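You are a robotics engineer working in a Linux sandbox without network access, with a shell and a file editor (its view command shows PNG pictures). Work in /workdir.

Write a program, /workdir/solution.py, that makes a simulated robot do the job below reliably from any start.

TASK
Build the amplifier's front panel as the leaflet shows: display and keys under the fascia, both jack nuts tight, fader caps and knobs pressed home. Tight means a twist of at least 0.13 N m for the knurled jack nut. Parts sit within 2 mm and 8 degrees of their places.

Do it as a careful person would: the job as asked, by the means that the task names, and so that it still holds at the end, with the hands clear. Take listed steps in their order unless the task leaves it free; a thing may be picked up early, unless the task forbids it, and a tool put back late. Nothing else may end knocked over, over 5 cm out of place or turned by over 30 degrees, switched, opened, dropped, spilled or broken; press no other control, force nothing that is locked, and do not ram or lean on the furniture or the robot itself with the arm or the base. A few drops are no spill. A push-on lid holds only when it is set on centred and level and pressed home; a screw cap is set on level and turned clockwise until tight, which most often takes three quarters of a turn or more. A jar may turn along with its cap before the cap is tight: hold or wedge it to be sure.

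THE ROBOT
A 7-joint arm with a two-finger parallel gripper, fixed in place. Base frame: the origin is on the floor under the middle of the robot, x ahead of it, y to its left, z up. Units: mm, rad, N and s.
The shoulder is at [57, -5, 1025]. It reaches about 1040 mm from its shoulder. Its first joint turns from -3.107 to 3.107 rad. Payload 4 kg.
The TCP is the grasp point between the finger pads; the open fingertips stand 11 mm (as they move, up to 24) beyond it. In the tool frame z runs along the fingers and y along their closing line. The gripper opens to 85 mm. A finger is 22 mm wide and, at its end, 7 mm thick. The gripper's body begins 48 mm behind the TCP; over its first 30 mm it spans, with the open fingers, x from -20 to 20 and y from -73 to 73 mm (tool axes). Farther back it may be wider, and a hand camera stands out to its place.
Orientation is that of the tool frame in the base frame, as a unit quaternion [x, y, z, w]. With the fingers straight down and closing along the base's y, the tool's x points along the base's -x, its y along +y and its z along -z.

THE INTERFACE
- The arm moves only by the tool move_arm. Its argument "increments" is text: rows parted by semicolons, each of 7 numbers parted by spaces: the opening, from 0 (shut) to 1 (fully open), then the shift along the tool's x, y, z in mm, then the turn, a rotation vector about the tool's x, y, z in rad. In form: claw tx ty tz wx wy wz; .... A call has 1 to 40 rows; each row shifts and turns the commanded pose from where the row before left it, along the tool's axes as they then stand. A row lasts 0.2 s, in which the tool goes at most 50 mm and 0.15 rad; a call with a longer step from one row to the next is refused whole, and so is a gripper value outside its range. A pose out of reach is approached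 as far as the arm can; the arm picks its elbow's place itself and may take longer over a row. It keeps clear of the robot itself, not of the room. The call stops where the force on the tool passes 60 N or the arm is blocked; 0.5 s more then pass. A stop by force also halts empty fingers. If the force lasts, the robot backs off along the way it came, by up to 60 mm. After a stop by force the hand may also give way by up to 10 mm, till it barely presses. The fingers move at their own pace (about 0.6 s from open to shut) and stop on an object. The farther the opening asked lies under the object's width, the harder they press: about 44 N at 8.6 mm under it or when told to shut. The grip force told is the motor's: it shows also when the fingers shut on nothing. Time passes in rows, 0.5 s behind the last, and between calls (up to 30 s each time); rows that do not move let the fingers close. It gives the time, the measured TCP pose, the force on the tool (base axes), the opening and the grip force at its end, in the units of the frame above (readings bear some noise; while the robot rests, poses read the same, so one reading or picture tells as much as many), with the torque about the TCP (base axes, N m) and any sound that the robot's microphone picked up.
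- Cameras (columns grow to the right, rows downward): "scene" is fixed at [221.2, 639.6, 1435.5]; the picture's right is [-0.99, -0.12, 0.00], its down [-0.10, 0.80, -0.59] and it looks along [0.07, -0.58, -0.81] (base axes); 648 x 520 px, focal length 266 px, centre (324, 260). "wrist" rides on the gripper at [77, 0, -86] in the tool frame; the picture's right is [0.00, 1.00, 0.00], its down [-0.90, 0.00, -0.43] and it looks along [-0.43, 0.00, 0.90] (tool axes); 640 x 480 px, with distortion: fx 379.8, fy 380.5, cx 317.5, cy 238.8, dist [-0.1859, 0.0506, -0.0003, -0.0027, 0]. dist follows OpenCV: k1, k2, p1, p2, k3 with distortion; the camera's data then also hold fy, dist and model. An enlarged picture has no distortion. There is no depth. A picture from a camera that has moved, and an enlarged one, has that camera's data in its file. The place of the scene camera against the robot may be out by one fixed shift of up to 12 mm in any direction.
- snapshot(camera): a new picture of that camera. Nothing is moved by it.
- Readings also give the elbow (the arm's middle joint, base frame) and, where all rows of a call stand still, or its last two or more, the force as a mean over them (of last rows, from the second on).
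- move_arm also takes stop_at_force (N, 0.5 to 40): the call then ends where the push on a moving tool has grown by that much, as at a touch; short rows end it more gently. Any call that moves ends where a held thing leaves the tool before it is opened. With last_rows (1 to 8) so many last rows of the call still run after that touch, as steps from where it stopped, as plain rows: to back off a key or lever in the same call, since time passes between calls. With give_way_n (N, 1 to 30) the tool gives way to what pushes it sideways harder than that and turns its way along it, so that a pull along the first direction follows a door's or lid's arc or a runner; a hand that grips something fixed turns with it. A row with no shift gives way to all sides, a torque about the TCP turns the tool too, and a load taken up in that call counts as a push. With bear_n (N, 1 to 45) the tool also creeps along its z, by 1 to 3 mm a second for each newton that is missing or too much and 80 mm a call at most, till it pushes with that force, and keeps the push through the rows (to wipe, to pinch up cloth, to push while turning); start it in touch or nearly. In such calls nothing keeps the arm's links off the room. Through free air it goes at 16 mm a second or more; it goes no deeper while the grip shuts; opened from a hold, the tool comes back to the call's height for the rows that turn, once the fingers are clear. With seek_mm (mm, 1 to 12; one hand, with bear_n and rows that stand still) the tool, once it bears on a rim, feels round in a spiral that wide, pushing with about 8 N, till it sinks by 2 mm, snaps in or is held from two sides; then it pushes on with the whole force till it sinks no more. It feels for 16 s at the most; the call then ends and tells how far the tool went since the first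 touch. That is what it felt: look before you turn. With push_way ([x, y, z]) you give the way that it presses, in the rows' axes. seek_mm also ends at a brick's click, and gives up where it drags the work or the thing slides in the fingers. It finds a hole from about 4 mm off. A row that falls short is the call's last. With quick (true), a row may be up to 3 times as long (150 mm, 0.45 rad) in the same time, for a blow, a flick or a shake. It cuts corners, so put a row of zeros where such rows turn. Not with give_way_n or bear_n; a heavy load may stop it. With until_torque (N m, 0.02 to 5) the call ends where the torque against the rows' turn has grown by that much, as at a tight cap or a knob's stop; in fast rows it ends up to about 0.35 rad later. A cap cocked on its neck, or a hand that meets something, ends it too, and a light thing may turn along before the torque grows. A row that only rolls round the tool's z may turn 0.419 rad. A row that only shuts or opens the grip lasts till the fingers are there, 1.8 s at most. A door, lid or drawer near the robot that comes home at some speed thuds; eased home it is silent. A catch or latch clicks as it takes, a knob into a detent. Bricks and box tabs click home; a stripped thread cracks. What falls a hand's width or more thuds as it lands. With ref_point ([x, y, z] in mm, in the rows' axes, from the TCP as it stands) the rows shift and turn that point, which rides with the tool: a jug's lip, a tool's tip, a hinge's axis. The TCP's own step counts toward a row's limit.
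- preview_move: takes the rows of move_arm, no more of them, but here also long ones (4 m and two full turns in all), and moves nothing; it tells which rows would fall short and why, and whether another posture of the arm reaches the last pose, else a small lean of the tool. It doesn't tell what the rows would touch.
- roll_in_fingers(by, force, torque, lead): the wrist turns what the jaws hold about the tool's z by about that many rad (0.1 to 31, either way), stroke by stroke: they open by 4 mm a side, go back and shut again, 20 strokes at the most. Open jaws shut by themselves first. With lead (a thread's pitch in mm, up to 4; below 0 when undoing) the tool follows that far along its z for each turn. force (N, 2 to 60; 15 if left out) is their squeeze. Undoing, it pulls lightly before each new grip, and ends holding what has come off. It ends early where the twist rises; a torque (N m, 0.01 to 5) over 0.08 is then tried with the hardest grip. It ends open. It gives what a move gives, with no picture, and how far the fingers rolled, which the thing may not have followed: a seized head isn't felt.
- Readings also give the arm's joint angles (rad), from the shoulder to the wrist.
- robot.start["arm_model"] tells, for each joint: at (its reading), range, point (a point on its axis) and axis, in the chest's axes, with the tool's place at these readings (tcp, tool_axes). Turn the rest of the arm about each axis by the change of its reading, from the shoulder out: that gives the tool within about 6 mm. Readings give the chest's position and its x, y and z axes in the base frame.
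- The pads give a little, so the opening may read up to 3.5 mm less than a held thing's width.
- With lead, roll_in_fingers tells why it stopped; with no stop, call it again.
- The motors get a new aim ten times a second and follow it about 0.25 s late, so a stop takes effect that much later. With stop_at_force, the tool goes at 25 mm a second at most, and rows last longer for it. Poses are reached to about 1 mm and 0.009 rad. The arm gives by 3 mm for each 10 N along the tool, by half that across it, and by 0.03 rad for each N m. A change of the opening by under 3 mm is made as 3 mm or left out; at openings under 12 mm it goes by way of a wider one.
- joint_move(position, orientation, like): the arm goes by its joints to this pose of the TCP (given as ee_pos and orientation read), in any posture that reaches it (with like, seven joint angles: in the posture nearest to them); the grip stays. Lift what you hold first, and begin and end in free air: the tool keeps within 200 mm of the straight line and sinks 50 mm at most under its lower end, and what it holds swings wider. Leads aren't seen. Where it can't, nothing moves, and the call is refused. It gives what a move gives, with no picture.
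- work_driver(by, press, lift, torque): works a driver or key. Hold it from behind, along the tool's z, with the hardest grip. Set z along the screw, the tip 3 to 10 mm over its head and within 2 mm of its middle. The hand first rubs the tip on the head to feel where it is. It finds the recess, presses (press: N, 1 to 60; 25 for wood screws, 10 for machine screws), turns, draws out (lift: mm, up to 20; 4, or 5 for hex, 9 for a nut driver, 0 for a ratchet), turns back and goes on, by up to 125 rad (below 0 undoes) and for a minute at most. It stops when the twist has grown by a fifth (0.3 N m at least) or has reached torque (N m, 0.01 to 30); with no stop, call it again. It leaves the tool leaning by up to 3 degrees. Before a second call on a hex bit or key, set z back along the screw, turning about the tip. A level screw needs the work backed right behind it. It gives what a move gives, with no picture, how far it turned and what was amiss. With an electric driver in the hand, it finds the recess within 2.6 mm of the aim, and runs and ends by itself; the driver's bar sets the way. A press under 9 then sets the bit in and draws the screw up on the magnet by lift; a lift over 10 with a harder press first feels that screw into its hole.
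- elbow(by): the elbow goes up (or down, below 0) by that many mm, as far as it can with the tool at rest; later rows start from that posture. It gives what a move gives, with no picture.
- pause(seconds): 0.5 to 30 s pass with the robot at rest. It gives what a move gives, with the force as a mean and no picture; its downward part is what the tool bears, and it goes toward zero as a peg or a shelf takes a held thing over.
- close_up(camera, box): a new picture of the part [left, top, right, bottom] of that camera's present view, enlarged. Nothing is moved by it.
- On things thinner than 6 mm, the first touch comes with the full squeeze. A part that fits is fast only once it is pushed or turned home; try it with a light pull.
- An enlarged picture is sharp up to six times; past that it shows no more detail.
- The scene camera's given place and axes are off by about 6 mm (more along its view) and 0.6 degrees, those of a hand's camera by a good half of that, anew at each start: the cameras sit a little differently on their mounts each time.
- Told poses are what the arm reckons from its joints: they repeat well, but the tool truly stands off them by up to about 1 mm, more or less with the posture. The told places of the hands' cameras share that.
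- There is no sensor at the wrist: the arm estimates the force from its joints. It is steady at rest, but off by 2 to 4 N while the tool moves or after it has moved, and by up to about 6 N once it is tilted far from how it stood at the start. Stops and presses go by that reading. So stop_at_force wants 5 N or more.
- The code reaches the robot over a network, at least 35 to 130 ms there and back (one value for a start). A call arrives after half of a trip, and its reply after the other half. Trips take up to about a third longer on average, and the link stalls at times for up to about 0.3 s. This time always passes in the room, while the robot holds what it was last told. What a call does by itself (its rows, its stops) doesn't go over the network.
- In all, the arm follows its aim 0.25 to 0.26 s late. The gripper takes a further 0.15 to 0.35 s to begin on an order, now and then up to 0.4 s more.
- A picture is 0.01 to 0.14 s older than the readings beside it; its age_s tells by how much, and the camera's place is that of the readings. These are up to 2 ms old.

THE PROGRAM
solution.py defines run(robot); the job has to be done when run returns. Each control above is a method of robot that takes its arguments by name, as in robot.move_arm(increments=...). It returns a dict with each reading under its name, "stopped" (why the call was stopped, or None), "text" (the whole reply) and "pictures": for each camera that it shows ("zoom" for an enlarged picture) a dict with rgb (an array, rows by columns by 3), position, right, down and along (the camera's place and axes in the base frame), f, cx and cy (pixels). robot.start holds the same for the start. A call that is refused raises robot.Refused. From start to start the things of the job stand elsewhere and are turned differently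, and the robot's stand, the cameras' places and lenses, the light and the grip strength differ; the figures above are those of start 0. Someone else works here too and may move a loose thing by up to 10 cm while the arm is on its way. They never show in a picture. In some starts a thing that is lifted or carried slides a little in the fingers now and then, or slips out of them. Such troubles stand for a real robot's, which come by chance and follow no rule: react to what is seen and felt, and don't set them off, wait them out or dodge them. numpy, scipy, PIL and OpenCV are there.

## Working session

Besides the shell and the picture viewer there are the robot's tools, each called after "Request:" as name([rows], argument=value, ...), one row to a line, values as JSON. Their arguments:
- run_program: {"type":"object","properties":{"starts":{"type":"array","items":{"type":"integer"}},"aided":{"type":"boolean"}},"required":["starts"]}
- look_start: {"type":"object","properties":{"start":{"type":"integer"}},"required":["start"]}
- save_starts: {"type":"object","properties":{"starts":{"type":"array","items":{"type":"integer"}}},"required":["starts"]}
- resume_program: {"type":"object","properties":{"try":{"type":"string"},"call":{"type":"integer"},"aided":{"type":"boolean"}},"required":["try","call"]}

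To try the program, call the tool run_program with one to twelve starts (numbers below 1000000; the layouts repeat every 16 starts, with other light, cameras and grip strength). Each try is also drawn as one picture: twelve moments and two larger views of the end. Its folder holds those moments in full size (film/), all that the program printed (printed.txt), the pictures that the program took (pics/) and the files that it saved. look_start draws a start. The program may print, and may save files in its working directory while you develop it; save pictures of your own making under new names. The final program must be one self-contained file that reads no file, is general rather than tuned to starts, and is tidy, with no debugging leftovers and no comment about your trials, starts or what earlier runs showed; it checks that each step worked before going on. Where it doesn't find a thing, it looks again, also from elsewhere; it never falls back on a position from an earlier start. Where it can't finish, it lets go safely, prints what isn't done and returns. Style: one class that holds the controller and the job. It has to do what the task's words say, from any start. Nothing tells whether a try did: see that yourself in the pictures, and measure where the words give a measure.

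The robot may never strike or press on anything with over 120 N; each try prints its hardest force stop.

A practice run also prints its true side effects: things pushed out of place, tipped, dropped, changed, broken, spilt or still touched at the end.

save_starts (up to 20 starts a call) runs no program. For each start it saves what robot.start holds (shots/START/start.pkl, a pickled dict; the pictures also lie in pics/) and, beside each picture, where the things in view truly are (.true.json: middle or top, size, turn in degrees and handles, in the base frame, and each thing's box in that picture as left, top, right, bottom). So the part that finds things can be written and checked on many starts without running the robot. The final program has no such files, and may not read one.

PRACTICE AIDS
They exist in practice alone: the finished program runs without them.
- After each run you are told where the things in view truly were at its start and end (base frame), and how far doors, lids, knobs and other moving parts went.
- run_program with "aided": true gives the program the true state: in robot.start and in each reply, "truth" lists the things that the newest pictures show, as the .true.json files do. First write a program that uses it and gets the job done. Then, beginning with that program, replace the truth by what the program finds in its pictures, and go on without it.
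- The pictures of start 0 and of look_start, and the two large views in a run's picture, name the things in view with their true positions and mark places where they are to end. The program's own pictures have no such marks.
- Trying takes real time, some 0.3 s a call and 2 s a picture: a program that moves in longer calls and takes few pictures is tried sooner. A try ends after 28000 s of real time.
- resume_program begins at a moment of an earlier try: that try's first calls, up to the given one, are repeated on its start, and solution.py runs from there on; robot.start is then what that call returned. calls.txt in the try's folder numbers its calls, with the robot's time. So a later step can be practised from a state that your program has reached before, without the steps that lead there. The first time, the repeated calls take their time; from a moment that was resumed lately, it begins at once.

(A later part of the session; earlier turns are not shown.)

```bash
cd /workdir && cat dev/p3c_room.py dev/p4_arm.py
```

```text
# ---------------------------------------------------------------- room for the hand

@functools.lru_cache(None)
def hand_points(opening):
    """Points on the outside of the fingers, the gripper, its camera and the wrist, in the tool frame."""
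    def block(xs, ys, zs, pitch):
        axes = [np.linspace(low, high, 1 + math.ceil(abs(high - low) / pitch)) for low, high in (xs, ys, zs)]
        return np.array(list(itertools.product(*axes)))

    tip, half = tip_reach(opening), opening / 2
    blocks = [block((-40, 40), (-48, 48), (-300, -70), 40), block((40, 102), (-48, 48), (-125, -68), 16)]
    for side in (-1, 1):
        blocks += [block((-8, 8), (side * half, side * (half + 6.5)), (tip, tip), 2.5),
                   block((-11, 11), (side * half, side * (half + 6.5)), (tip - 2.5, tip - 2.5), 2.5),
                   block((-8, 8), (side * (half + 7), side * (half + 11)), (tip - 6, tip - 6), 2.5),
                   block((-8, 8), (side * (half + 13), side * (half + 13)), (tip - 30, tip - 10), 3),
                   block((-15, 15), (side * (half + 5), side * (half + 19)), (tip - 33, tip - 33), 4),
                   block((-20, 20), (side * half, side * (half + 33)), (-70, tip - 43), 8)]
    return np.vstack(blocks)


def height_map(panel, bodies):
    """The heights over the panel frame, on a 1 mm grid, of the bench and of (shape, pose) bodies on it."""
    room = Record(origin=np.array([-620, -520]), frame=inverse(panel))
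    x, y = np.meshgrid(np.arange(1240) + room.origin[0], np.arange(840) + room.origin[1])
    heights = np.where(y < BENCH_EDGE - 10, -200, np.where(abs(x) > 420, 40, BENCH_TOP))
    heights = np.where(y > 95, 3 * (y - 90), heights).astype(np.float32)
    bodies = [(JOB_BOARD, panel), (FOAM, panel), (BOARD, panel), *bodies]
    blocks = [carry(room.frame @ pose, corners) for shape, pose in bodies for corners in shape.corners]
    for corners in sorted(blocks, key=lambda corners: corners[:, 2].max()):
        outline = cv2.convexHull(np.rint(corners[:, :2] - room.origin).astype(np.int32))
        cv2.fillConvexPoly(heights, outline, float(corners[:, 2].max()))
    room.grown = {margin: cv2.dilate(heights, cv2.getStructuringElement(cv2.MORPH_ELLIPSE, (2 * margin + 1,) * 2))
                  for margin in (1, 3, 6)}
    return room


def crowding(room, pose, openings):
    """How close the hand comes to things at a pose; infinite if it would touch."""
    points = carry(room.frame @ pose, np.vstack([hand_points(opening) for opening in openings]))
    column, row = np.rint(points[:, :2] - room.origin).astype(int).clip(0, (1239, 839)).T
    gaps = [(points[:, 2] - heights[row, column]).min() for heights in room.grown.values()]
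    return np.inf if gaps[0] < 1.0 else 0.5 * (gaps[1] < 1.0) + 0.1 * (gaps[2] < 1.0) + 0.2 * max(0.0, 2.5 - gaps[0])


def alike(kind, pose):
    """All the poses in which the part looks the same."""
    return [pose @ turn(z=angle) for angle in np.arange(0, 2 * PI - 0.01, kind.symmetry or PI / 12)]


def grasps_of(kind):
    """The ways to take a part: poses of the tool in the part's frame."""
    for yaw in np.arange(0, (kind.symmetry or 0.1) - 0.01, PI / 2):
        width = kind.size[0] if round(yaw / (PI / 2)) % 2 else kind.size[1]
        for pitch, depth in itertools.product(np.radians(np.arange(-180, 180, 5)), (6, 4, 2, 0)):
            tool = shift(z=kind.pinch) @ pointing_down(yaw, pitch) @ shift(z=depth - tip_reach(width))
            yield Record(tool=tool, width=width, cost=0.08 * (6 - depth))
# ---------------------------------------------------------------- the arm

FULL_OPENING = 85.0
UPPER_ARM, FOREARM, HAND = 420.8, 314.4, 309.5
NEAR_REACH, FAR_REACH = 272.0, 716.0
CLEAR_HEIGHT = 125.0
TAKE_GAP, RELEASE_GAP = 11, 5
DOWN = rigid(np.diag([-1.0, 1.0, -1.0]))


def pointing_down(yaw, pitch=0.0):
    """The tool's axes when its camera looks toward yaw; pitch swings the fingers toward the camera."""
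    return turn(z=yaw) @ DOWN @ turn(y=pitch)


def increments(poses, claw):
    steps = [six_of(inverse(a) @ b) for a, b in zip(poses, poses[1:])]
    return "; ".join(" ".join(f"{value:.5f}" for value in (claw, *step)) for step in steps)


class PanelBuilder:
    """Controls the robot and does the job."""

    def __init__(self, robot):
        self.robot = robot
        self.reading = robot.start
        self.aim = self.tool
        self.claw = min(1.0, robot.start["width"] / FULL_OPENING)
        joints = robot.start["arm_model"]["point"]
        self.shoulder = np.array([*joints[0][:2], joints[1][2]]) + robot.start["chest position"]
        self.lens = view_of(robot.start["pictures"]["wrist"])
        self.mounts = [inverse(self.tool) @ self.lens.told]
        self.mount_error = np.eye(4)
        self.panel = self.fascia = None
        self.loose, self.mounted = [], []

    # ------------------------------------------------------------ moving

    @property
    def tool(self):
        return rigid(Rotation.from_quat(self.reading["orientation"]).as_matrix(), self.reading["ee_pos"])

    def wrist_of(self, pose):
        return pose[:3, 3] - HAND * pose[:3, 2] - self.shoulder

    def roll_of(self, pose):
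        """About the last joint's angle at a pose: 0 with the camera on the side away from the robot."""
        outward = unit(self.wrist_of(pose) * [1, 1, 0])
        sideways = np.cross(UP, outward)
        ahead = np.cross(pose[:3, 2], sideways)
        return math.atan2(pose[:3, 0] @ sideways, pose[:3, 0] @ ahead)

    def overreach(self, pose):
        """How far (mm) the wrist would lie too far out, or below 0 too close in."""
        distance = np.linalg.norm(self.wrist_of(pose))
        return distance - np.clip(distance, NEAR_REACH, FAR_REACH)

    def leaned_into_reach(self, pose, pivot):
        axis = unit(np.cross(pivot - self.shoulder, UP))
        swing = shift(*pivot) @ turn(*(axis * 0.01 * np.sign(self.overreach(pose)))) @ shift(*-pivot)
        for _ in range(70):
            if self.overreach(pose) == 0:
                break
            pose = swing @ pose
        return pose

    def posture(self, pose):
        """About the joint angles at a pose, with the elbow straight over the line from shoulder to wrist."""
        x, y, z = wrist = self.wrist_of(pose)
        distance = np.linalg.norm(wrist)
        elbow = math.acos((distance ** 2 - UPPER_ARM ** 2 - FOREARM ** 2) / (2 * UPPER_ARM * FOREARM))
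        upper = math.atan2(math.hypot(x, y), z) - math.asin(FOREARM * math.sin(elbow) / distance)
        hand = math.atan2(pose[:2, 2] @ unit(wrist[:2]), pose[2, 2]) % (2 * PI)
        return [math.atan2(y, x), upper, 0.0, elbow, 0.0, hand - upper - elbow, self.roll_of(pose)]

    def strain(self, pose):
        """How awkward a pose is for the arm; infinite beyond its limits."""
        if self.overreach(pose) or lean(pose @ DOWN) > 1.2:
            return np.inf
        _, _, _, elbow, _, bend, roll = self.posture(pose)
        if abs(bend) > 1.95 or abs(roll) > 2.85:
            return np.inf
        return lean(pose @ DOWN) + 0.04 * roll ** 2 + max(0.0, 0.6 - elbow) + 2 * max(0.0, abs(bend) - 1.75)

    def take_posture(self, pose):
        self.reading = self.robot.joint_move(position=pose[:3, 3].tolist(), like=self.posture(pose),
                                             orientation=Rotation.from_matrix(pose[:3, :3]).as_quat().tolist())
        self.aim = pose

    def path(self, start, end, stride=30.0, swing=0.12):
        """Poses from start to end, on a line, rolling the way that the last joint allows."""
        bearings = [math.atan2(*self.wrist_of(pose)[1::-1]) for pose in (start, end)]
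        yaw = self.roll_of(end) - self.roll_of(start) + wrap(bearings[1] - bearings[0])
        tilt = six_of(end @ inverse(turn(z=yaw) @ start))[3:]
        way = end[:3, 3] - start[:3, 3]
        count = max(1, math.ceil(max(np.linalg.norm(way) / stride, np.linalg.norm(tilt + yaw * UP) / swing)))
        return [rigid((turn(*tilt * t) @ turn(z=yaw * t) @ start)[:3, :3], start[:3, 3] + way * t)
                for t in np.arange(1, count + 1) / count]

    def follow(self, poses, **options):
        """Run through the poses; true if nothing stopped the arm."""
        for first in range(0, len(poses), 40):
            rows = [self.aim] + poses[first:first + 40]
            self.reading = self.robot.move_arm(increments=increments(rows, self.claw), **options)
            lag = six_of(inverse(rows[-1]) @ self.tool)
            astray = np.linalg.norm(lag[:3]) > 3 or np.linalg.norm(lag[3:]) > 0.03
            self.aim = self.tool if astray or self.reading["stopped"] or "bear_n" in options else rows[-1]
            if self.reading["stopped"]:
                return False
        return not astray

    def move(self, *stations, stride=30.0, swing=0.12, **options):
        poses = [self.aim]
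        for station in stations:
            poses += self.path(poses[-1], station, stride, swing)
        return self.follow(poses[1:], **options)

    def travel(self, goal):
        """Go to a pose by way of a height that is clear of everything on the bench."""
        level = max(self.aim[2, 3], goal[2, 3], self.panel[2, 3] + CLEAR_HEIGHT)
        raised = [shift(z=level - pose[2, 3]) @ pose for pose in (self.aim, goal)]
        return self.move(*[self.leaned_into_reach(pose, pose[:3, 3]) for pose in raised], goal)

    def set_opening(self, opening):
        self.claw = float(np.clip(opening / FULL_OPENING, 0, 1))
        self.follow([self.aim])

    # ------------------------------------------------------------ looking

    @property
    def mount(self):
        """The hand camera's pose on the tool, as the robot tells it."""
        return self.mounts[0] @ motion(np.mean([six_of(inverse(self.mounts[0]) @ m) for m in self.mounts], 0))

    def look(self, point=None, width=None, opening=0.0):
        """A picture of the hand camera: all of it, or so many mm round a point."""
        if point is None:
            picture = self.robot.snapshot(camera="wrist")["pictures"]["wrist"]
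        else:
            seen = carry(inverse(self.tool @ self.mount @ self.mount_error), point)
            size = np.array(self.lens.rgb.shape[1::-1])
            half = size / 2 * min(1.0, self.lens.focal[0] * width / seen[2] / size[0])
            middle = np.clip(pixels(self.lens, seen), half, size - half)
            box = [int(value) for value in (*(middle - half), *(middle + half))]
            picture = self.robot.close_up(camera="wrist", box=box)["pictures"]["zoom"]
        view = view_of(picture)
        self.mounts.append(inverse(self.tool) @ view.told)
        view.opening = max(opening, self.reading["width"])
        view.tool = view.told @ inverse(self.mount)
        view.camera = view.told @ self.mount_error
        view.hand = moved(finger_hulls(view.opening, 0.0 if opening else 2.0), view.tool)
        return view

    def viewpoint(self, target, distance, yaw=-PI / 2, pitch=0.0, roll=0.0, rise=0.18):
        """A tool pose that shows a point, so far above the picture's middle; yaw is in the panel frame."""
        pose = rigid(self.panel[:3, :3]) @ pointing_down(yaw, pitch) @ turn(x=roll)
        pose[:3, 3] = target - carry(pose @ self.mount, unit(np.array([0, -rise, 1])) * distance)
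        return self.leaned_into_reach(pose, target)

    def find_panel(self):
        """Find the control board, first roughly and then by its edges."""
        views = [view_of(self.robot.start["pictures"]["scene"])]
        self.panel = rough_panel(views)
        self.take_posture(self.viewpoint(carry(self.panel, (0, -60, 0)), 400, pitch=0.15))
        found = board_in(self.look(), self.panel, 54)
        found = board_in(self.look(), found.pose, 12) if found.support < 0.7 else found
        self.panel = found.pose
        return found

    def calibrate(self):
        """Measure how the hand camera truly sits, from views of the control board."""
        views, boards = [], []
        for yaw, pitch, roll in ((-PI, 0, 0), (-PI / 2, 0, 0.35), (-PI / 2, -0.4, 0), (-PI / 2, 0.3, 0),
                                 (-PI / 2, 0, -0.35), (0, 0, 0), (-PI / 2, 0, 0)):
            self.move(self.viewpoint(carry(self.panel, (0, 0, 30)), 190, yaw, pitch, roll))
            view = self.look()
            board = board_in(view, self.panel, 18)
            if board.support > 0.7:
                views.append(view)
                boards.append(board)
        self.panel, self.mount_error = hand_eye(views, boards, self.panel)
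        return boards
```

```bash
cd /workdir && cat dev/p5_job.py dev/xh.py dev/x3.py dev/x4.py dev/lib.py dev/show.py dev/mkstate.py
```

```text
    # ------------------------------------------------------------ finding the parts

    def covers(self):
        hulls = moved(prism(oblong(0, 0, 340, 108), 0, 40).hulls + prism(oblong(-243, -218, 94, 40), 0, 11).hulls, self.panel)
        if self.fascia is not None:
            hulls += moved(prism(oblong(0, 0, 326, 94), 0, 8).hulls + FASCIA.hulls, self.fascia)
        return hulls

    def take_stock(self, view, thorough=False):
        """Bring the list of loose parts up to date with a wide view."""
        plan = plan_of(view, self.panel, self.covers())
        seen = things_in(view, plan, thorough)
        self.loose = seen + [thing for thing in self.loose if not appearance(thing.kind, thing.pose, plan).whole
                             and not any(overlap(thing, other) for other in seen)]

    def survey(self):
        self.set_opening(FULL_OPENING)
        views = []
        for x, y in ((0, -60), (260, -20), (260, -225), (0, -245), (-260, -225), (-260, -20)):
            self.travel(self.viewpoint(carry(self.panel, (x, y, 0)), 300, pitch=0.15))
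            views.append(self.look())
        return views

    def room(self, apart=None):
        bodies = [(thing.kind.shape, thing.pose) for thing in self.loose if apart is None or not overlap(thing, apart)]
        bodies += [(kind.shape, self.panel @ place) for kind, place in self.mounted]
        return height_map(self.panel, bodies + ([] if self.fascia is None else [(FASCIA, self.fascia)]))

    def measure_display(self, guess):
        middle = carry(guess, 12 * UP)
        views = []
        for pitch, roll in ((-0.1, 0.35), (-0.1, -0.35), (0.65, 0)):
            self.travel(self.viewpoint(middle, 230, pitch=pitch, roll=roll))
            views.append(self.look(middle, 140))
        found = display_in(views, guess)
        return Record(kind=DISPLAY, colour="black", pose=found.pose, support=found.support, views=views)

    def measure_part(self, thing):
        self.travel(self.viewpoint(middle_of(thing), 215, rise=0.0))
        view = self.look(middle_of(thing), 70)
        kind = thing.kind
        rough = search(kind.shape, spun(thing.pose, span(0.3, 0.06) if kind.symmetry else [0]), grid(8, 0.7), [view], 0.6)
        found = fit(kind.shape, rough.pose, [view], (2, 2, 0.1, 0, 0, 0.1 if kind.symmetry else 0), (1.5, 1, 0.7))
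        return Record(kind=kind, colour=thing.colour, pose=found.pose, support=found.support, views=[view])

    # ------------------------------------------------------------ taking and carrying

    def plan(self, thing, goals):
        """The best grasp that takes the thing and brings it to one of the goals."""
        room, kind = self.room(thing), thing.kind

        def cost(pose, grasp, gap):
            tool = pose @ grasp.tool
            strain = self.strain(tool)
            if strain < np.inf and abs(tool[2, 1]) < 0.5:
                return strain + crowding(room, tool, (grasp.width, grasp.width + gap))
            return np.inf

        starts = alike(kind, thing.pose)
        best = Record(cost=np.inf)
        for grasp in grasps_of(kind):
            if (thing.pose @ grasp.tool)[2, 2] > 0 and kind.symmetry:
                continue
            ends = [cost(goal, grasp, RELEASE_GAP) for goal in goals]
            if 2 * min(ends) + grasp.cost < best.cost:
                takes = [cost(pose, grasp, TAKE_GAP) for pose in starts]
                total = min(takes) + 2 * min(ends) + grasp.cost
                if total < best.cost:
                    best = Record(cost=total, grasp=grasp, start=starts[np.argmin(takes)], goal=goals[np.argmin(ends)])
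        return best if best.cost < np.inf else None

    def take(self, thing, plan):
        """Grip the thing and lift it; gives its pose in the hand, or None."""
        tool, width = plan.start @ plan.grasp.tool, plan.grasp.width
        way_up = unit(UP - tool[:3, 1] * tool[2, 1])
        self.claw = min(1.0, (width + TAKE_GAP) / FULL_OPENING)
        self.travel(shift(*way_up * 28) @ tool)
        if not self.move(tool, stride=4, stop_at_force=10):
            print('blocked',self.reading['text'])
            return None
        self.set_opening(0)
        drift = six_of(inverse(tool) @ self.tool) * [1, 0, 1, 0, 1, 0]
        return inverse(plan.grasp.tool @ motion(drift))

    def in_hand(self, kind, held, width, view=None):
        view = view or self.look(carry(self.tool @ held, (0, 0, kind.size[2] / 2)), 100 if kind is DISPLAY else 50, width)
        centre = shift(z=kind.pinch)
        found = fit(kind.shape, view.tool @ held, [view], (1, 1, 0.7, 0.02, 0.02, 0.02 if kind.symmetry else 0), (2, 1.5, 1, 0.7, 0.5))
        found.view, found.held = view, inverse(view.tool) @ found.pose
        return found


import pickle
np.set_printoptions(precision=2, suppress=True, linewidth=200)
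S=np.array([1,1,1,1e3,1e3,1e3])
def slim(v):
    d=dict(vars(v)); d['rgb']=v.rgb.astype(np.uint8); d['cache']={}; return d
LOG=[]
def keep(tag,view,**k):
    LOG.append(dict(tag=tag,view=slim(view),**k)); pickle.dump(LOG,open('data.pkl','wb'))
def start(robot):
    b=PanelBuilder(robot)
    f=b.find_panel(); B=b.calibrate(); print('cal',round(f.support,2),len(B),six_of(b.panel)*[1,1,1,1e3,1e3,57.3],six_of(b.mount_error)*S)
    V=b.survey(); b.fascia=fascia_in(V,rough_fascia(V,b.panel)).pose
    for v in V: b.take_stock(v)
    print([(t.colour[:3],t.kind.name[:3],round(t.merit,2)) for t in b.loose])
    return b,V
def sounds(b): return [l for l in b.reading['text'].split('\n') if l.split(':')[0] not in ('clock','ee_pos','orientation','force','torque','width','finger_force','joint angles','elbow','chest position','chest axes','mean force') and not l.startswith('joints allow')]
def resumed(robot,state):
    import base64,zlib
    b=PanelBuilder.__new__(PanelBuilder); b.robot=robot; b.reading=robot.start
    vars(b).update(pickle.loads(zlib.decompress(base64.b64decode(state))))
    b.lens.rgb=np.zeros((480,640,3),np.float32); b.claw=b.reading['width']/85
    return b
def sounds(b): return [l for l in b.reading['text'].split('\n') if l.split(':')[0] not in ('clock','ee_pos','orientation','force','torque','width','finger_force','joint angles','elbow','chest position','chest axes') and not l.startswith('joints allow')]
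def bring(b,thing,place,top):
    kind=thing.kind; seat=shift(*place,kind.seat)
    p=b.plan(thing,alike(kind,b.panel@seat)); g=p.grasp
    print(kind.name,'sup',round(thing.support,2),'cost',round(p.cost,2),'w',g.width,'lean',round(lean(p.goal@g.tool@DOWN),2),'roll',round(b.roll_of(p.goal@g.tool),2))
    held=b.take(thing,p)
    b.move(shift(z=25)@b.aim)
    hover=top+5-kind.seat
    b.travel(shift(z=hover)@p.goal@inverse(held))
    f=b.in_hand(kind,held,g.width); print(' w',b.reading['width'],'inhand',round(f.support,2),six_of(inverse(f.held)@held)*S); keep(kind.name,f.view,pose=f.pose,prior=f.view.tool@held)
    v=b.look(carry(b.panel,(*place,top)),160,g.width)
    bl=moved(kind.shape.hulls,f.pose)+[h for k,pl in b.mounted for h in moved(k.shape.hulls,b.panel@pl)]
    if b.covered:
        ff=fit(FASCIA,b.fascia,[v],(2,2,2,.003,.003,.004),(3,2,1.5,1,.7),bl); fb=Record(pose=ff.pose@inverse(b.fascia)@b.panel,support=ff.support,count=ff.count); keep('hover',v,pose=f.pose,fascia=ff.pose,kind=kind.name)
    else:
        fb=fit(BOARD,b.panel,[v],(2,2,2,.003,.003,.004),(3,2,1.5,1,.7),bl); keep('hover',v,pose=f.pose,board=fb.pose,kind=kind.name)
    print(' board',round(fb.support,2),fb.count,six_of(inverse(b.panel@seat)@fb.pose@seat)*S)
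    b.loose=[t for t in b.loose if not overlap(t,thing)]
    return fb.pose,fb.pose@inverse(b.panel)@p.goal,f.held,g,hover,seat
def trial(b,thing,place,top,fmax=45):
    board,goal,held,g,hover,seat=bring(b,thing,place,top); kind=thing.kind
    f0=None; side=np.zeros(3); h=hover-2; out=[]
    while h>-35:
        T=shift(*side)@shift(z=h)@goal@inverse(held); b.move(T,stride=2); b.aim=T
        F=np.array(b.reading['force']); f0=F if f0 is None else f0; F=F-f0
        e=carry(inverse(board),(b.tool@held)[:3,3])-[*place,0]; Fp=b.panel[:3,:3].T@F
        out.append('%.0f:%.1f,%.1f,%.1f F%.0f,%.0f,%.0f'%(h+kind.seat,*e,*Fp)+''.join(sounds(b)))
        if F[2]>fmax or b.reading['stopped']: break
        if F[2]>8: side[:2]+=F[:2]/8
        h-=2 if F[2]<12 else 4
    print('  ',' | '.join(out),'side',side)
    b.move(b.tool); print('   relaxed',b.panel[:3,:3].T@(b.reading['force']-f0))
    b.set_opening(g.width+RELEASE_GAP); b.move(shift(z=30)@b.aim)
    b.mounted.append((kind,seat))
def best(b,kind,c): return b.measure_part(max((t for t in b.loose if t.kind is kind and t.colour==c),key=lambda t:t.merit))
def fascia(b):
    G=shift(-150,-26,8)@pointing_down(-PI/2)@shift(z=-tip_reach(8))
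    seat=shift(z=RAIL_TOP)
    b.claw=.3; b.travel(shift(z=45)@b.panel@seat@G); v=b.look()
    fb=fit(BOARD,b.panel,[v],(2,2,2,.003,.003,.004),(3,2,1.5,1,.7),[h for k,pl in b.mounted for h in moved(k.shape.hulls,b.panel@pl)]); keep('board',v,board=fb.pose)
    print('board',round(fb.support,2),fb.count,six_of(inverse(b.panel)@fb.pose)*S)
    b.travel(shift(z=50)@b.fascia@G); v=b.look(); ff=fit(FASCIA,b.fascia,[v],(2,2,2,.003,.003,.004),(3,2,1.5,1,.7)); keep('fascia',v,fascia=ff.pose)
    print('fascia',round(ff.support,2),ff.count,six_of(inverse(b.fascia)@ff.pose)*S)
    print(b.move(ff.pose@G,stride=4,stop_at_force=10)); b.set_opening(0); print(b.reading['width'],b.reading['force'],b.reading['torque'])
    b.move(shift(z=90)@b.aim,stride=12); print(b.reading['width'],b.reading['force'],b.reading['torque'])
    held=inverse(G)
    for k in range(2):
        v=b.look(opening=8); ff=fit(FASCIA,v.tool@held,[v],(2,2,2,.02,.02,.02),(4,3,2,1.5,1,.7)); keep('fascia',v,fascia=ff.pose)
        held=inverse(v.tool)@ff.pose; print('inhand',round(ff.support,2),ff.count,six_of(G@held)*S)
        b.move(shift(z=90 if k==0 else 26)@fb.pose@seat@inverse(held),stride=15)
    v=b.look(opening=8); keep('fascia',v,fascia=v.tool@held,board=fb.pose)
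    f0=None
    for h in (22,19,16,14,12,10,8,6,4,2,0,-2,-4):
        T=shift(z=h)@fb.pose@seat@inverse(held); b.move(T,stride=2); b.aim=T
        F=np.r_[b.reading['force'],b.reading['torque']]; f0=F if f0 is None else f0; F=F-f0
        Q=inverse(fb.pose@seat)@b.tool@held
        print('  ',h,carry(Q,(-100,0,0))-[-100,0,0],carry(Q,(100,0,0))-[100,0,0],b.panel[:3,:3].T@F[:3],b.panel[:3,:3].T@F[3:],*sounds(b))
        if F[2]>12: break
    b.move(b.tool); b.set_opening(20); b.move(shift(z=50)@b.aim)
    b.set_opening(85); V=[]
    for x in (-90,90):
        b.travel(b.viewpoint(carry(b.panel,(x,0,38)),190)); V.append(b.look())
    ff=fit(FASCIA,b.panel@seat,V,(2,2,3,.02,.02,.01),(4,3,2,1.5,1,.7)); print('placed',round(ff.support,2),six_of(inverse(b.panel)@ff.pose)*S)
    for v in V: keep('fascia',v,fascia=ff.pose)
    b.fascia=ff.pose; b.covered=True
def nut(b,thing,place):
    board,goal,held,g,hover,seat=bring(b,thing,place,JACK_TOP)
    h=hover-2; f0=None
    def rep(tag):
        e=carry(inverse(board),(b.tool@held)[:3,3])-[*place,0]; F=np.r_[b.reading['force'],b.reading['torque']]-f0
        print('  ',tag,e,b.panel[:3,:3].T@F[:3],round(F[5],2),b.reading['width'],*sounds(b)); return F
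    while h>-6:
        T=shift(z=h)@goal@inverse(held); b.move(T,stride=2); b.aim=T
        if f0 is None: f0=np.r_[b.reading['force'],b.reading['torque']]
        if rep(round(h+NUT.seat,1))[2]>6: break
        h-=2
    b.set_opening(26); rep('open'); v=b.look(carry(b.panel,(*place,45)),60); keep('nut',v)
    return board,goal,held,h
def run(robot):
    b,V=start(robot); b.covered=False
    d=b.measure_display(rough_display(V,b.panel))
    trial(b,d,DISPLAY_PLACE,SOCKET_TOP)
    for c in KEY_PLACES: trial(b,best(b,KEY,c),KEY_PLACES[c],STEM_TOP,9)
    fascia(b)
    nut(b,best(b,NUT,'brass'),JACK_PLACES[0])
    pickle.dump(dict(panel=b.panel,fascia=b.fascia,err=b.mount_error,mounts=b.mounts,aim=b.aim),open('state.pkl','wb'))
STATE='eJytmHk81Nv/xz/Zl1IkETdpEUKyZe18sodsQ01cMZgasjVjSWWNskxKfVRKqG4x7SVpoaNu9r265ZqSpcQ1RFKuXL7no9vv9/g+Hn179Hhw/uAxnzmv9zzPeznn/TlxApkastjUiCZU2IKhtGB6IMGWCQ4PCo3S9PINYdI1g8IDw/xpTCYtimDP9mLSfUOCWWHMcN8w4ijBFpyaSbCFg/2+TjlK2GFJhPksH+IA4UKo2M2yE7AT2E8wBNmCfmFRoXRSxLfNgEhJ/vo9P3uWCeHg4GA7icbUHzssjPBJMY/zmCd1wl/0DfAS9Ml1He4B2L/jY9ujCwdu7MP/fQ6/zfv2/bbQhZ2XKwJw7LtjEFDfjw+v8D3wP77//3kEwmALbaOxfP1pBEOAIUwujCH638uSRKCZu/av8ZVEoGdKcnt5PeCiytnfH6U6wZI0neHum/twszMcCfQcEhXmxX5onqWhoKpwqzUYvpNF0KsD8NQHGqblHAoYW+mvVpirB8QKlnpPTL4HE09e+NgfTP45UPGgkPDgMC86kxnC/CGt1VD69ePIutGDu4o1Lokw6KXdhJe3EzDOKU1a5tsKbko02wS7JoIRkbUy6WheQ6HpdjHhAMjwkqK9tRkFPoUZmY3FjlAzNpOZKB8A8r2lt35E86Sy6vTCuFJlP+fWKVoW4Umo/Ij1DtHUXJRgCcfX2NgOdPLgPeubbdEpXJj45Bo/VZ6C58boavyDfrspS3X9XkdXiO2w2rP1tDPAtHXQeArac1vLK89R4YUL3bt3IV0k9Razv5MH4vZO0Cey3X6K9Ud8N61PX6h8/Cu0cA8bWtnNgzzd17Q3e7jQm43z8WMUXOF+RugXxCdae1Upa54LbPIbHt+GeUKsyl40bA0EjR3ZpqPBLuC1ZFpcP9LRPNI7kR3QUr0//Sxn+nyGw96fFe+Zw1BNwraynQf9Itb5JB7hQk3Hp6uzpSh4p1lRAZlpZ3XdC2WcHaGQK9fdsdEcYHEtSvbSrwCfjZIza6sj/HKCUxiPdPiKyxuQHWBAupc1fb6w1V7BWqNb4JBbG3aslwcVFr7aGR7EhVRtOdpV5D9HCX+cjK/P4wWFyspusM56/fIIPieIpYT7B4hXgotSFB52Sg+otbRmRiHdgxe5jcd7eaAsyEJChZg+X1RZi22+qS+o+0zs1EB8ubIChxVDuFDdafsZL30K7tOpPTKM+BKMbU2MPvkDTGZLlttFCsSCBC+9vNkNz93bN6LI7wdc3OcGiCLdl4AsdW3E16OnGrL29PT53thlW1Qs0gGGoXlmi9/w4E6dT6n7ErmQkShWTROh4P4OA3qTiG+s+uEh/WUWwNZo8cmTkhYQay1t41a1gYulnGKBSlvw9ljMLwlI15W0lffLGx7QqnxiuLdg+nw8DViwo4sC997UWeWH6vfyzmHjkjQurOqc3Vo8l4IP3jiqSeafxtqdE45F9jBHwz/q8yIUX+9YzbrjReBObMyL7mIcDL5JuwyR7s3onEfIDvA2OSgjkTh9vsuek93dV5bAaKfnAqZdPPjWVT5BL5kLRebr0uIFKPg56Qt1JF9DnoMWp9QMJjYUF245uxFg7apqaRN14L7LRi9thjOUZ8lN6CCdUyVLxqQL1YfnYbXX+dPnc8xY4jdrFAfxFi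KH173lwbOeV2iVsVx4R5RpcV2Sgrv5t2SQ8a1S8+Y8EdIFOurtOn8yzdBRqG+id+8s3OC8WY912wB6iUmaVCHdmYikeGQHGPyVm3lpBva/9+OMeCMTaag8W1ri99c86Nbu+rHyGBfu+jS0hyFMwV2aS6rHER8t/mFgfIAVYNmP13L93CHWdFpl8JdnYLyQvuba+V/BaNT7W+VI1y1cI172Gu3P2TLU6OTp82kJluxaUaULPVeqaD1+x4MWPqsk1MMR3yHr6x9WUHDrsnpN0n9yockcboYkWP428NzkC3uItbPEsvMrQLPl0OrFk7ZgRzhtP6l7Nl65/fd3qD4ezDOXyJs+X0W+ydFIniTAHt5Y1onyT7R15ba4JC782B9anaNAwamvJgDJ13to+FfnemOgvnBl0d6/rSFWxlEwiygDn84fvL8p1w7slHBMi0U66eG+pA6UfzZ+8xluR6fPtzIhltKtaQVO5pr3bET5t8du8GMSyqPrE4ni5vwUXLlIwIM83/Z1XtNbLk4FqpaMzZuLqRDr1M2C+R3gPLt9lRTFG5RfKbgajXTzk8dr7VD+3eGs0HaeCT4nNbWid7Jg1HVhyi60v7gN6AwFoX3i8HH5jskJF/z4keqT5PnRzXxS6rTABmCqezO8z7lB7EmPGV3oPlx6baD4yW0qcAn9zX0H0mVkz0uKQPtL01bfFveM6fPpyWcmlAYrg+v1jOgvqD9IS95gHbWLC2U3zQn7jOpjRYpYFBlfkZIiwx2spXC21sudWeVWALuiat9ArwGyNsV5S9hWUCZjGYXUiXCIT2OoP0gO/2vp9hnYny+PrSnR2rMM3FYQdTyD6gM84nOAKM8HRQ8eS19AwQ/2qAmRfIbLFUYE6teDazK3HtxRtIUY1ati2eoW4PbqbLCsiSPYz/QbLUW6EdviE3moPkLbCwwjbkyfz6Lh0xynRfZQqq9ZOgnxXbjZwdGOQPnnGW2cM5+Cgw+t+iRfV/GB0Mz71jC6uEK7RxJAzEn8Svq7P4Bx12lZuZrFQPX98xs6SFeam30Z2QGDZ1fW212aPl+dOdVkTrkh5FEPRP3ax4Pjy2Ao/zYuNNDoH0hB/VUm4VRL8rHaVPLK+E0hbUNswdOOwXVYQKClx9/lwPDpSZVOqAbBl+cmpK6+zDsf2QHLi5U8PGagP0iI11EccVwLnno/7HJB9XFMV91SnM2FwXpzdeTlKPjt+anJ5Pn2XPjeifYgW7CGiARtm9H+1xR8fk5OJRgLypF/vNsF5A9mFosgXXV9pxqyA5K35mXvnoH+NMup4KjHRnNwRD17fmwHD8ao52xMOMSF+7tnC+ug/PvH1lOS9N+toifEmkY7oHdAcsudPiOIDSp15TY3AaUQIzuoaAMeLbDaG4d0zavybJAdcELw+Ov8GTjf9EewAbaNF2xsobHFUP/3qNmu/j7q4643ufWFzKLgMca/KZHnW7SCrPTTWncIW1enpseh/sVAVK1nsh5sKDMwUvFaBTb4Kh8sQ7ojcdon56D+zzvtUttE5vT51J9lmhj8pQ5GV7CDTqD4OkSc/vwuFfXpmyNThj+54Gn+/rtJvodCu8s1FzoBM8uAqrdbtkAshlffUfMHcLSVfdTe4AlSN8nFdyHdRJbIrUwU34IbTazhM9PnC1zUQtnsN7xO/WUp3bONB00I0+i8bC60WRbE5qD+NJnxzGIM8a3lW5znXecErj0etjHQp0EsgjjY2vYUJKhIqN1W9gVuH1Jpp5CuP9HFgtqG+peHDZSa+Onz8YWDUHHMDJ5jj3Beo/751awMkU3xKL7JibeE+Sh4Os8YkudbUkywkYikPhi7+rlV1sIb+e9vOevaNuDzUVSp9oEXOD/0ZpjUHejJCOGi/jnORsZTbwbqt3lsfQY/HYfNTTGXhlF9ZFvEjmUd5MKw3Gt7m8UpuF5E/iGyPtqpURctMy0gL1+3R3XDctT/6R2++q4ErPzz1qaCdiOYuDfHitQlPG8eQHYA49Bb/2czwKf4fIfzsRfr4eziGnwHer+kHKowFSK4cNzYBWtE55tG0+Wp/vnAJX15U/mN8O9qZ1NTNnq/bIcT88OrQFaHpU+2pgP0C1newo90fL8prkZ2wGDNQRHRGTh/nysds9NztYMWfZTdxv08qLvJT1BuK9qfd1qkLvvsgv9e10ch6+ODxKbX5Vf5oadmaU16/laIuZZdy/njJQAe8vtTmB4gpao3UAHpRAyohgb9PCAyu4YYPTV9vhHz21w+5ma4KyeSZ8DlwfSxl9LFHC5sML3edFeegrfVGFDJ/mXPke17Nuo7QYOrBYdddrhCzCaWUuH4EgiVGmtXN1qBD96qFiVIZzXrUqwhF52/IQteSc+A//R7OKd0bNxgN4M3creVB18uGYqpucSFqY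ela6+g/nTIqeYVyScs6H3KSNgBqtq/aF/Q6wwxk7mrAy50guqPPmsWOpuDNE/HUw1IV9IemXyvFcVXMf1M7PHp83H0EquoNIDey8Ws76P4KuQbdk14cKG37bkbxqg/LQmvWkrmX0FEhLjBmBxQiuKw+qvc4BLO/qzXtBfgncbuJjdfV7DL/tmnSaQjKpRj7pLxvXjINrTi5/jobH6af9APr9yorMMnQ7t6gfqi5zrKjZ1QYHtLX6yaFziZhcarOPzb87yk4Lqwrl64XMNa6zFuAclbFp1VTPzb/G/P7/QrNaBtCU5RFKTgP4PJFgikB7MItiB5CYv+z6X4B4UG0h1oQXRWKM2XvJdVdSHIS2B+5nYfwoEtEBYS6Pc/lyXx35e4DKnvXuHGrd3+j1UUgDdlZmeeQn1r9VrZV+K7uV8X3huJO607Y0nuX3jis6a7NdYAO0nbZ1pj9HXhhaY4xpSW6XG0gvNaLAPEkK6JGMhHduCU/viRn1u4kC9aI5NGMPrYAgxasB/hibywLcSXFvid1fGhD+9TzOfV16FREvn1F6oi8X8t0YPDmPQfyKamt7DwKcA/g77KBPz8WWHfEQkm/aQfVXZXqhodqa2EvgPuZut6OICm7aalxtGBV1u8IhwXb4PfVjz1c4K+NF8GHYUy3IctwmKEhAf60b93Jcz/lfnf63+H/3PmlPP5D39lFwwMCWHRSZcJT13Z0kn3hWv+ByJVOtA='
def run(robot):
    b=resumed(robot,STATE); print(list(robot.start.keys()))
    axis=b.tool[:3,3].copy(); base=rigid(b.panel[:3,:3]); z0=axis[2]
    def at(yaw,dz): 
        T=base@pointing_down(yaw); T[:3,3]=axis+dz*UP; return T
    def rep(tag):
        r=b.reading; print('  ',tag,b.panel[:3,:3].T@(b.tool[:3,3]-axis),'yaw %.2f'%wrap(heading(inverse(base)@b.tool@DOWN)),b.panel[:3,:3].T@r['force'],r['torque'][2],r['width'],*sounds(b))
    y0=wrap(heading(inverse(base)@b.tool@DOWN)); print(y0); y0=round(y0/PI)*PI
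    dz=0
    for k in range(3):
        b.move(at(y0+.8,dz)); rep('back'); b.set_opening(0); rep('shut')
        for a in (.4,0,-.4,-.8):
            b.move(at(y0+a,dz-2)); rep(a)
        b.set_opening(24); rep('open')
        v=b.look(axis-20*UP,60); keep('nut',v)
    b.move(at(y0,0))
    r=robot.roll_in_fingers(by=6.3,force=15,torque=0.2,lead=1.0); b.reading=r; rep('roll'); v=b.look(axis-20*UP,60); keep('nut',v)
    r=robot.roll_in_fingers(by=31,force=15,torque=0.2,lead=1.0); b.reading=r; rep('roll'); v=b.look(axis-20*UP,60); keep('nut',v)
    print(r['text'], list(r.keys()))
import pickle,json,time,glob,os
exec(compile(''.join(open(_f).read() for _f in sorted(glob.glob('/workdir/dev/p[0-9]*_*.py'))),'all','exec'))
np.set_printoptions(precision=2, suppress=True, linewidth=200)
def fat(d):
    v=Record(**d); v.rgb=v.rgb.astype(np.float32); v.cache={}
    if v.hand and 'opening' not in d: v.hand=moved(finger_hulls(85,2),v.tool)
    return v
def load(s):
    D=pickle.load(open(f'/workdir/dev/sv/{s}.pkl','rb'))
    D['cal']=[fat(v) for v in D['cal']]; D['views']=[fat(v) for v in D['views']]; D['leaf']=fat(D['leaf']); return D
def draw(v,items,sc=1):
    im=cv2.resize(v.rgb.astype(np.uint8),None,fx=sc,fy=sc,interpolation=cv2.INTER_CUBIC)
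    for shape,pose in items:
        e=visible_edges(shape,pose,v)
        for p in project(v,carry(pose,e[:,:3])):
            cv2.circle(im,(int(round((p[0]+.5)*sc*16-8)),int(round((p[1]+.5)*sc*16-8))),14,(255,0,255),-1,cv2.LINE_AA,4)
    return im
def save(f,im): cv2.imwrite(f,np.ascontiguousarray(im[...,::-1]).astype(np.uint8))
def tile(ims,cols,size=None):
    ims=[cv2.resize(np.asarray(i,np.uint8),size,interpolation=cv2.INTER_AREA) if size else np.asarray(i,np.uint8) for i in ims]
    ims+=[np.zeros_like(ims[0])]*(-len(ims)%cols)
    return np.vstack([np.hstack(ims[i:i+cols]) for i in range(0,len(ims),cols)])
S=np.array([1,1,1,1e3,1e3,1e3])

def fit_dims(make,theta,views,poses,prior=1.0,slack=(1,1,1,.004,.004,.02),reaches=(1.5,1,.7,.5,.5),blockers=None,verbose=True):
    """poses: one per view, each free within slack"""
    theta=np.array(theta,float); th0=theta.copy(); slack=np.array(slack,float)+1e-9; X=np.zeros((len(views),6))
    for reach in reaches:
        sh=make(theta); M=[]
        for i,(v,P,x) in enumerate(zip(views,poses,X)):
            Q=P@motion(x*slack)
            ok=facing(sh.edges,carry(inverse(Q),v.camera[:3,3]))
            pts=carry(Q,sh.edges[:,:3])
            ok&=inside(v,project(v,pts),4)&~hidden(pts,v.camera[:3,3],moved(sh.hulls,Q)+v.hand+(blockers[i] if blockers else []))
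            M.append((ok,match_edges(sh.edges[ok],Q,v,reach)))
        J=[]
        for j in range(len(theta)):
            for d in (1e-3,-1e-3):
                e=make(theta+d*np.eye(len(theta))[j]).edges
                if len(e)==len(sh.edges): break
            J.append((e[:,:3]-sh.edges[:,:3])/d)
        J=np.array(J); n=len(theta)
        def res(z):
            pts=sh.edges[:,:3]+np.tensordot(z[:n]-theta,J,1); out=[]
            for v,P,x,(ok,m) in zip(views,poses,z[n:].reshape(-1,6),M):
                out.append(((project(v,carry(P@motion(x*slack),pts[ok]))-m.target)*m.across).sum(1)/m.scale*np.sqrt(m.weight)/(.3*reach))
            o=np.concatenate(out); o=np.sign(o)*np.sqrt(np.log1p(o*o))
            return np.concatenate([o,(z[:n]-th0)/prior,z[n:]])
        r=least_squares(res,np.r_[theta,X.ravel()],max_nfev=15)
        theta,X=r.x[:n],r.x[n:].reshape(-1,6)
    if verbose: print(theta,'median miss',np.median(abs(r.fun))*.3*reach)
    return theta,[P@motion(x*slack) for P,x in zip(poses,X)]
exec(open('/workdir/dev/lib.py').read())
import sys
L=pickle.load(open(glob.glob(f'/workdir/runs/{sys.argv[1]}*/data.pkl')[0],'rb'))
K={k.name:k for k in SMALL_KINDS+(DISPLAY,)}; K['disp']=DISPLAY
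if len(sys.argv)==2: print([(i,l['tag']) for i,l in enumerate(L)]); sys.exit()
ims=[]
for i in sys.argv[2:]:
    l=L[int(i)]; v=fat(l['view']); it=[]
    k=K.get(l.get('kind',l['tag']))
    if k and 'pose' in l: it.append((k.shape,l['pose']))
    if 'board' in l: it.append((BOARD,l['board']))
    if 'fascia' in l: it.append((FASCIA,l['fascia']))
    im=draw(v,it)
    if 'tool' in l:
        for p in project(v,carry(l['tool'],hand_points(round(l['width'])))): cv2.circle(im,(int(p[0]),int(p[1])),1,(0,255,0),-1)
    cv2.putText(im,i+' '+l['tag'],(5,18),0,.6,(255,255,0),2)
    ims.append(cv2.resize(im,(640,480)))
save('/tmp/a.png',tile(ims,min(3,len(ims))))
exec(open('/workdir/dev/lib.py').read())
import base64,zlib
st=pickle.load(open('/workdir/runs/011_start21/state.pkl','rb')); s0=pickle.load(open('/workdir/shots/5/start.pkl','rb'))
lens=view_of(s0['pictures']['wrist']); lens.rgb=None
d=dict(panel=st['panel'],fascia=st['fascia'],mount_error=st['err'],mounts=st['mounts'][:30],aim=st['aim'],lens=lens,shoulder=np.array([60,0,1024.8]),loose=[],mounted=[])
open('/workdir/dev/state.txt','w').write("STATE=%r\n"%base64.b64encode(zlib.compress(pickle.dumps(d))).decode())
```

```bash
cd /workdir && cat runs/012_start21/printed.txt | head -80; ls runs/012_start21 runs/012_start21/film; timeout 100 python dev/show.py 012 ; timeout 100 python dev/show.py 012 0 2 3 4; tail -30 runs/012_start21/calls.txt | cut -c1-200
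```

```text
['stopped', 'text', 'clock', 'ee_pos', 'orientation', 'force', 'mean force', 'torque', 'width', 'finger_force', 'joint angles', 'elbow', "joints allow a turn about the tool's z of", 'chest position', 'chest axes', 'truth', 'pictures', 'arm_model']
-2.8757223285016313
   back [ 0.31  0.39 -3.2 ] yaw -2.34 [-0.97  1.67 -0.1 ] -0.17 26.4
   shut [ 0.59  0.42 -2.8 ] yaw -2.35 [-0.58  0.72  0.9 ] -0.18 18.0
   0.4 [ 0.48  0.12 -2.8 ] yaw -2.74 [ 2.6   2.92 -0.8 ] -0.04 18.0
   0 [ 0.5  -0.02 -2.9 ] yaw 3.14 [2.76 3.43 0.4 ] -0.07 18.0
   -0.4 [ 0.52 -0.16 -3.  ] yaw 2.74 [2.31 1.6  1.1 ] -0.04 18.0
   -0.8 [ 0.52 -0.16 -2.9 ] yaw 2.34 [ 1.69  1.46 -0.2 ] -0.16 18.0
   open [-0.08  0.06 -1.6 ] yaw 2.34 [-0.73  2.13  1.4 ] -0.17 23.6
   back [-0.58 -0.56 -0.4 ] yaw -2.34 [-1.36  1.99  1.4 ] -0.1 23.6
   shut [-0.19 -0.23 -0.4 ] yaw -2.34 [-1.62  2.45  0.5 ] -0.13 18.0
   0.4 [-0.27 -0.17 -0.4 ] yaw -2.74 [-0.78  1.91  4.1 ] -0.18 18.0
   0 [-0.02  0.14 -0.5 ] yaw 3.14 [-1.79  0.8   5.2 ] -0.11 18.0
   -0.4 [ 0.13  0.16 -0.6 ] yaw 2.74 [-0.89  0.33  3.8 ] -0.16 18.0
   -0.8 [ 0.19  0.23 -0.7 ] yaw 2.34 [-0.25 -0.95  3.8 ] -0.09 18.0
   open [-0.27 -0.17 -2.6 ] yaw 2.34 [-0.84  2.47  1.5 ] -0.14 23.6
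   back [-0.03  0.28 -1.3 ] yaw -2.34 [0.79 3.86 1.4 ] -0.24 23.6
   shut [ 0.2   0.09 -1.3 ] yaw -2.34 [1.01 3.17 1.1 ] -0.24 18.0
   0.4 [ 0.28  0.03 -1.4 ] yaw -2.74 [-1.45  0.27  3.2 ] -0.11 18.0
   0 [ 0.28  0.03 -1.5 ] yaw -3.14 [ 0.89 -0.33  5.5 ] -0.15 18.0
   -0.4 [ 0.22 -0.05 -1.5 ] yaw 2.74 [-1.14  2.58  3.6 ] -0.08 18.0
   -0.8 [ 0.23 -0.19 -1.7 ] yaw 2.34 [-1.28 -1.28  4.4 ] -0.1 18.0
   open [ 0.09 -0.2  -1.7 ] yaw 2.34 [-1.62  1.81  0.3 ] -0.11 23.6
   roll [-0.14 -0.02 -1.2 ] yaw 3.12 [-0.53  0.94  0.5 ] -0.08 26.8 fingers rolled: 6.301 strokes: 4
   roll [-0.09  0.2  -3.6 ] yaw 1.20 [1.27 2.7  2.4 ] -0.14 27.6 fingers rolled: 14.486 strokes: 6
clock: 411.6
ee_pos: [540.1, 290.9, 817.3]
orientation: [-0.153, 0.988, -0.007, 0.002]
force: [2.9, 0.7, 2.4]
mean force: [2.91, 0.66, 2.34]
torque: [-0.15, 0.48, -0.14]
width: 27.6
finger_force: 0.0
joint angles: [0.92, 0.901, 0.702, 1.4, -0.602, 1.059, -2.948]
elbow: [266.9, 260.0, 1283.0]
chest position: [0.0, 0.1, 1024.9]
chest axes: [[1.0, 0.0, 0.0], [0.0, 1.0, 0.0], [0.0, 0.0, 1.0]]
fingers rolled: 14.486
strokes: 6 ['stopped', 'text', 'clock', 'ee_pos', 'orientation', 'force', 'mean force', 'torque', 'width', 'finger_force', 'joint angles', 'elbow', 'chest position', 'chest axes', 'fingers rolled', 'strokes', 'truth', 'pictures']
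runs/012_start21:
calls.txt
data.pkl
film
film.png
pics
printed.txt
solution.py

runs/012_start21/film:
00_0s.png
01_22s.png
02_46s.png
03_67s.png
04_92s.png
05_111s.png
06_143s.png
07_169s.png
08_214s.png
09_256s.png
10_318s.png
11_412s.png
[(0, 'nut'), (1, 'nut'), (2, 'nut'), (3, 'nut'), (4, 'nut')]
214 284.5 s move_arm
215 286.1 s move_arm
216 287.2 s move_arm
217 288.6 s move_arm
218 290.0 s move_arm
219 291.5 s move_arm
220 292.9 s move_arm
221 294.4 s move_arm
222 294.4 s close_up
223 297.9 s move_arm
224 299.0 s move_arm
225 300.4 s move_arm
226 301.8 s move_arm
227 303.2 s move_arm
228 304.6 s move_arm
229 305.7 s move_arm
230 305.8 s close_up
231 309.2 s move_arm
232 310.4 s move_arm
233 311.8 s move_arm
234 313.2 s move_arm
235 314.6 s move_arm
236 315.9 s move_arm
237 317.6 s move_arm
238 317.6 s close_up
239 319.6 s move_arm
240 351.6 s roll_in_fingers
241 351.7 s close_up
242 411.6 s roll_in_fingers
243 411.7 s close_up
```

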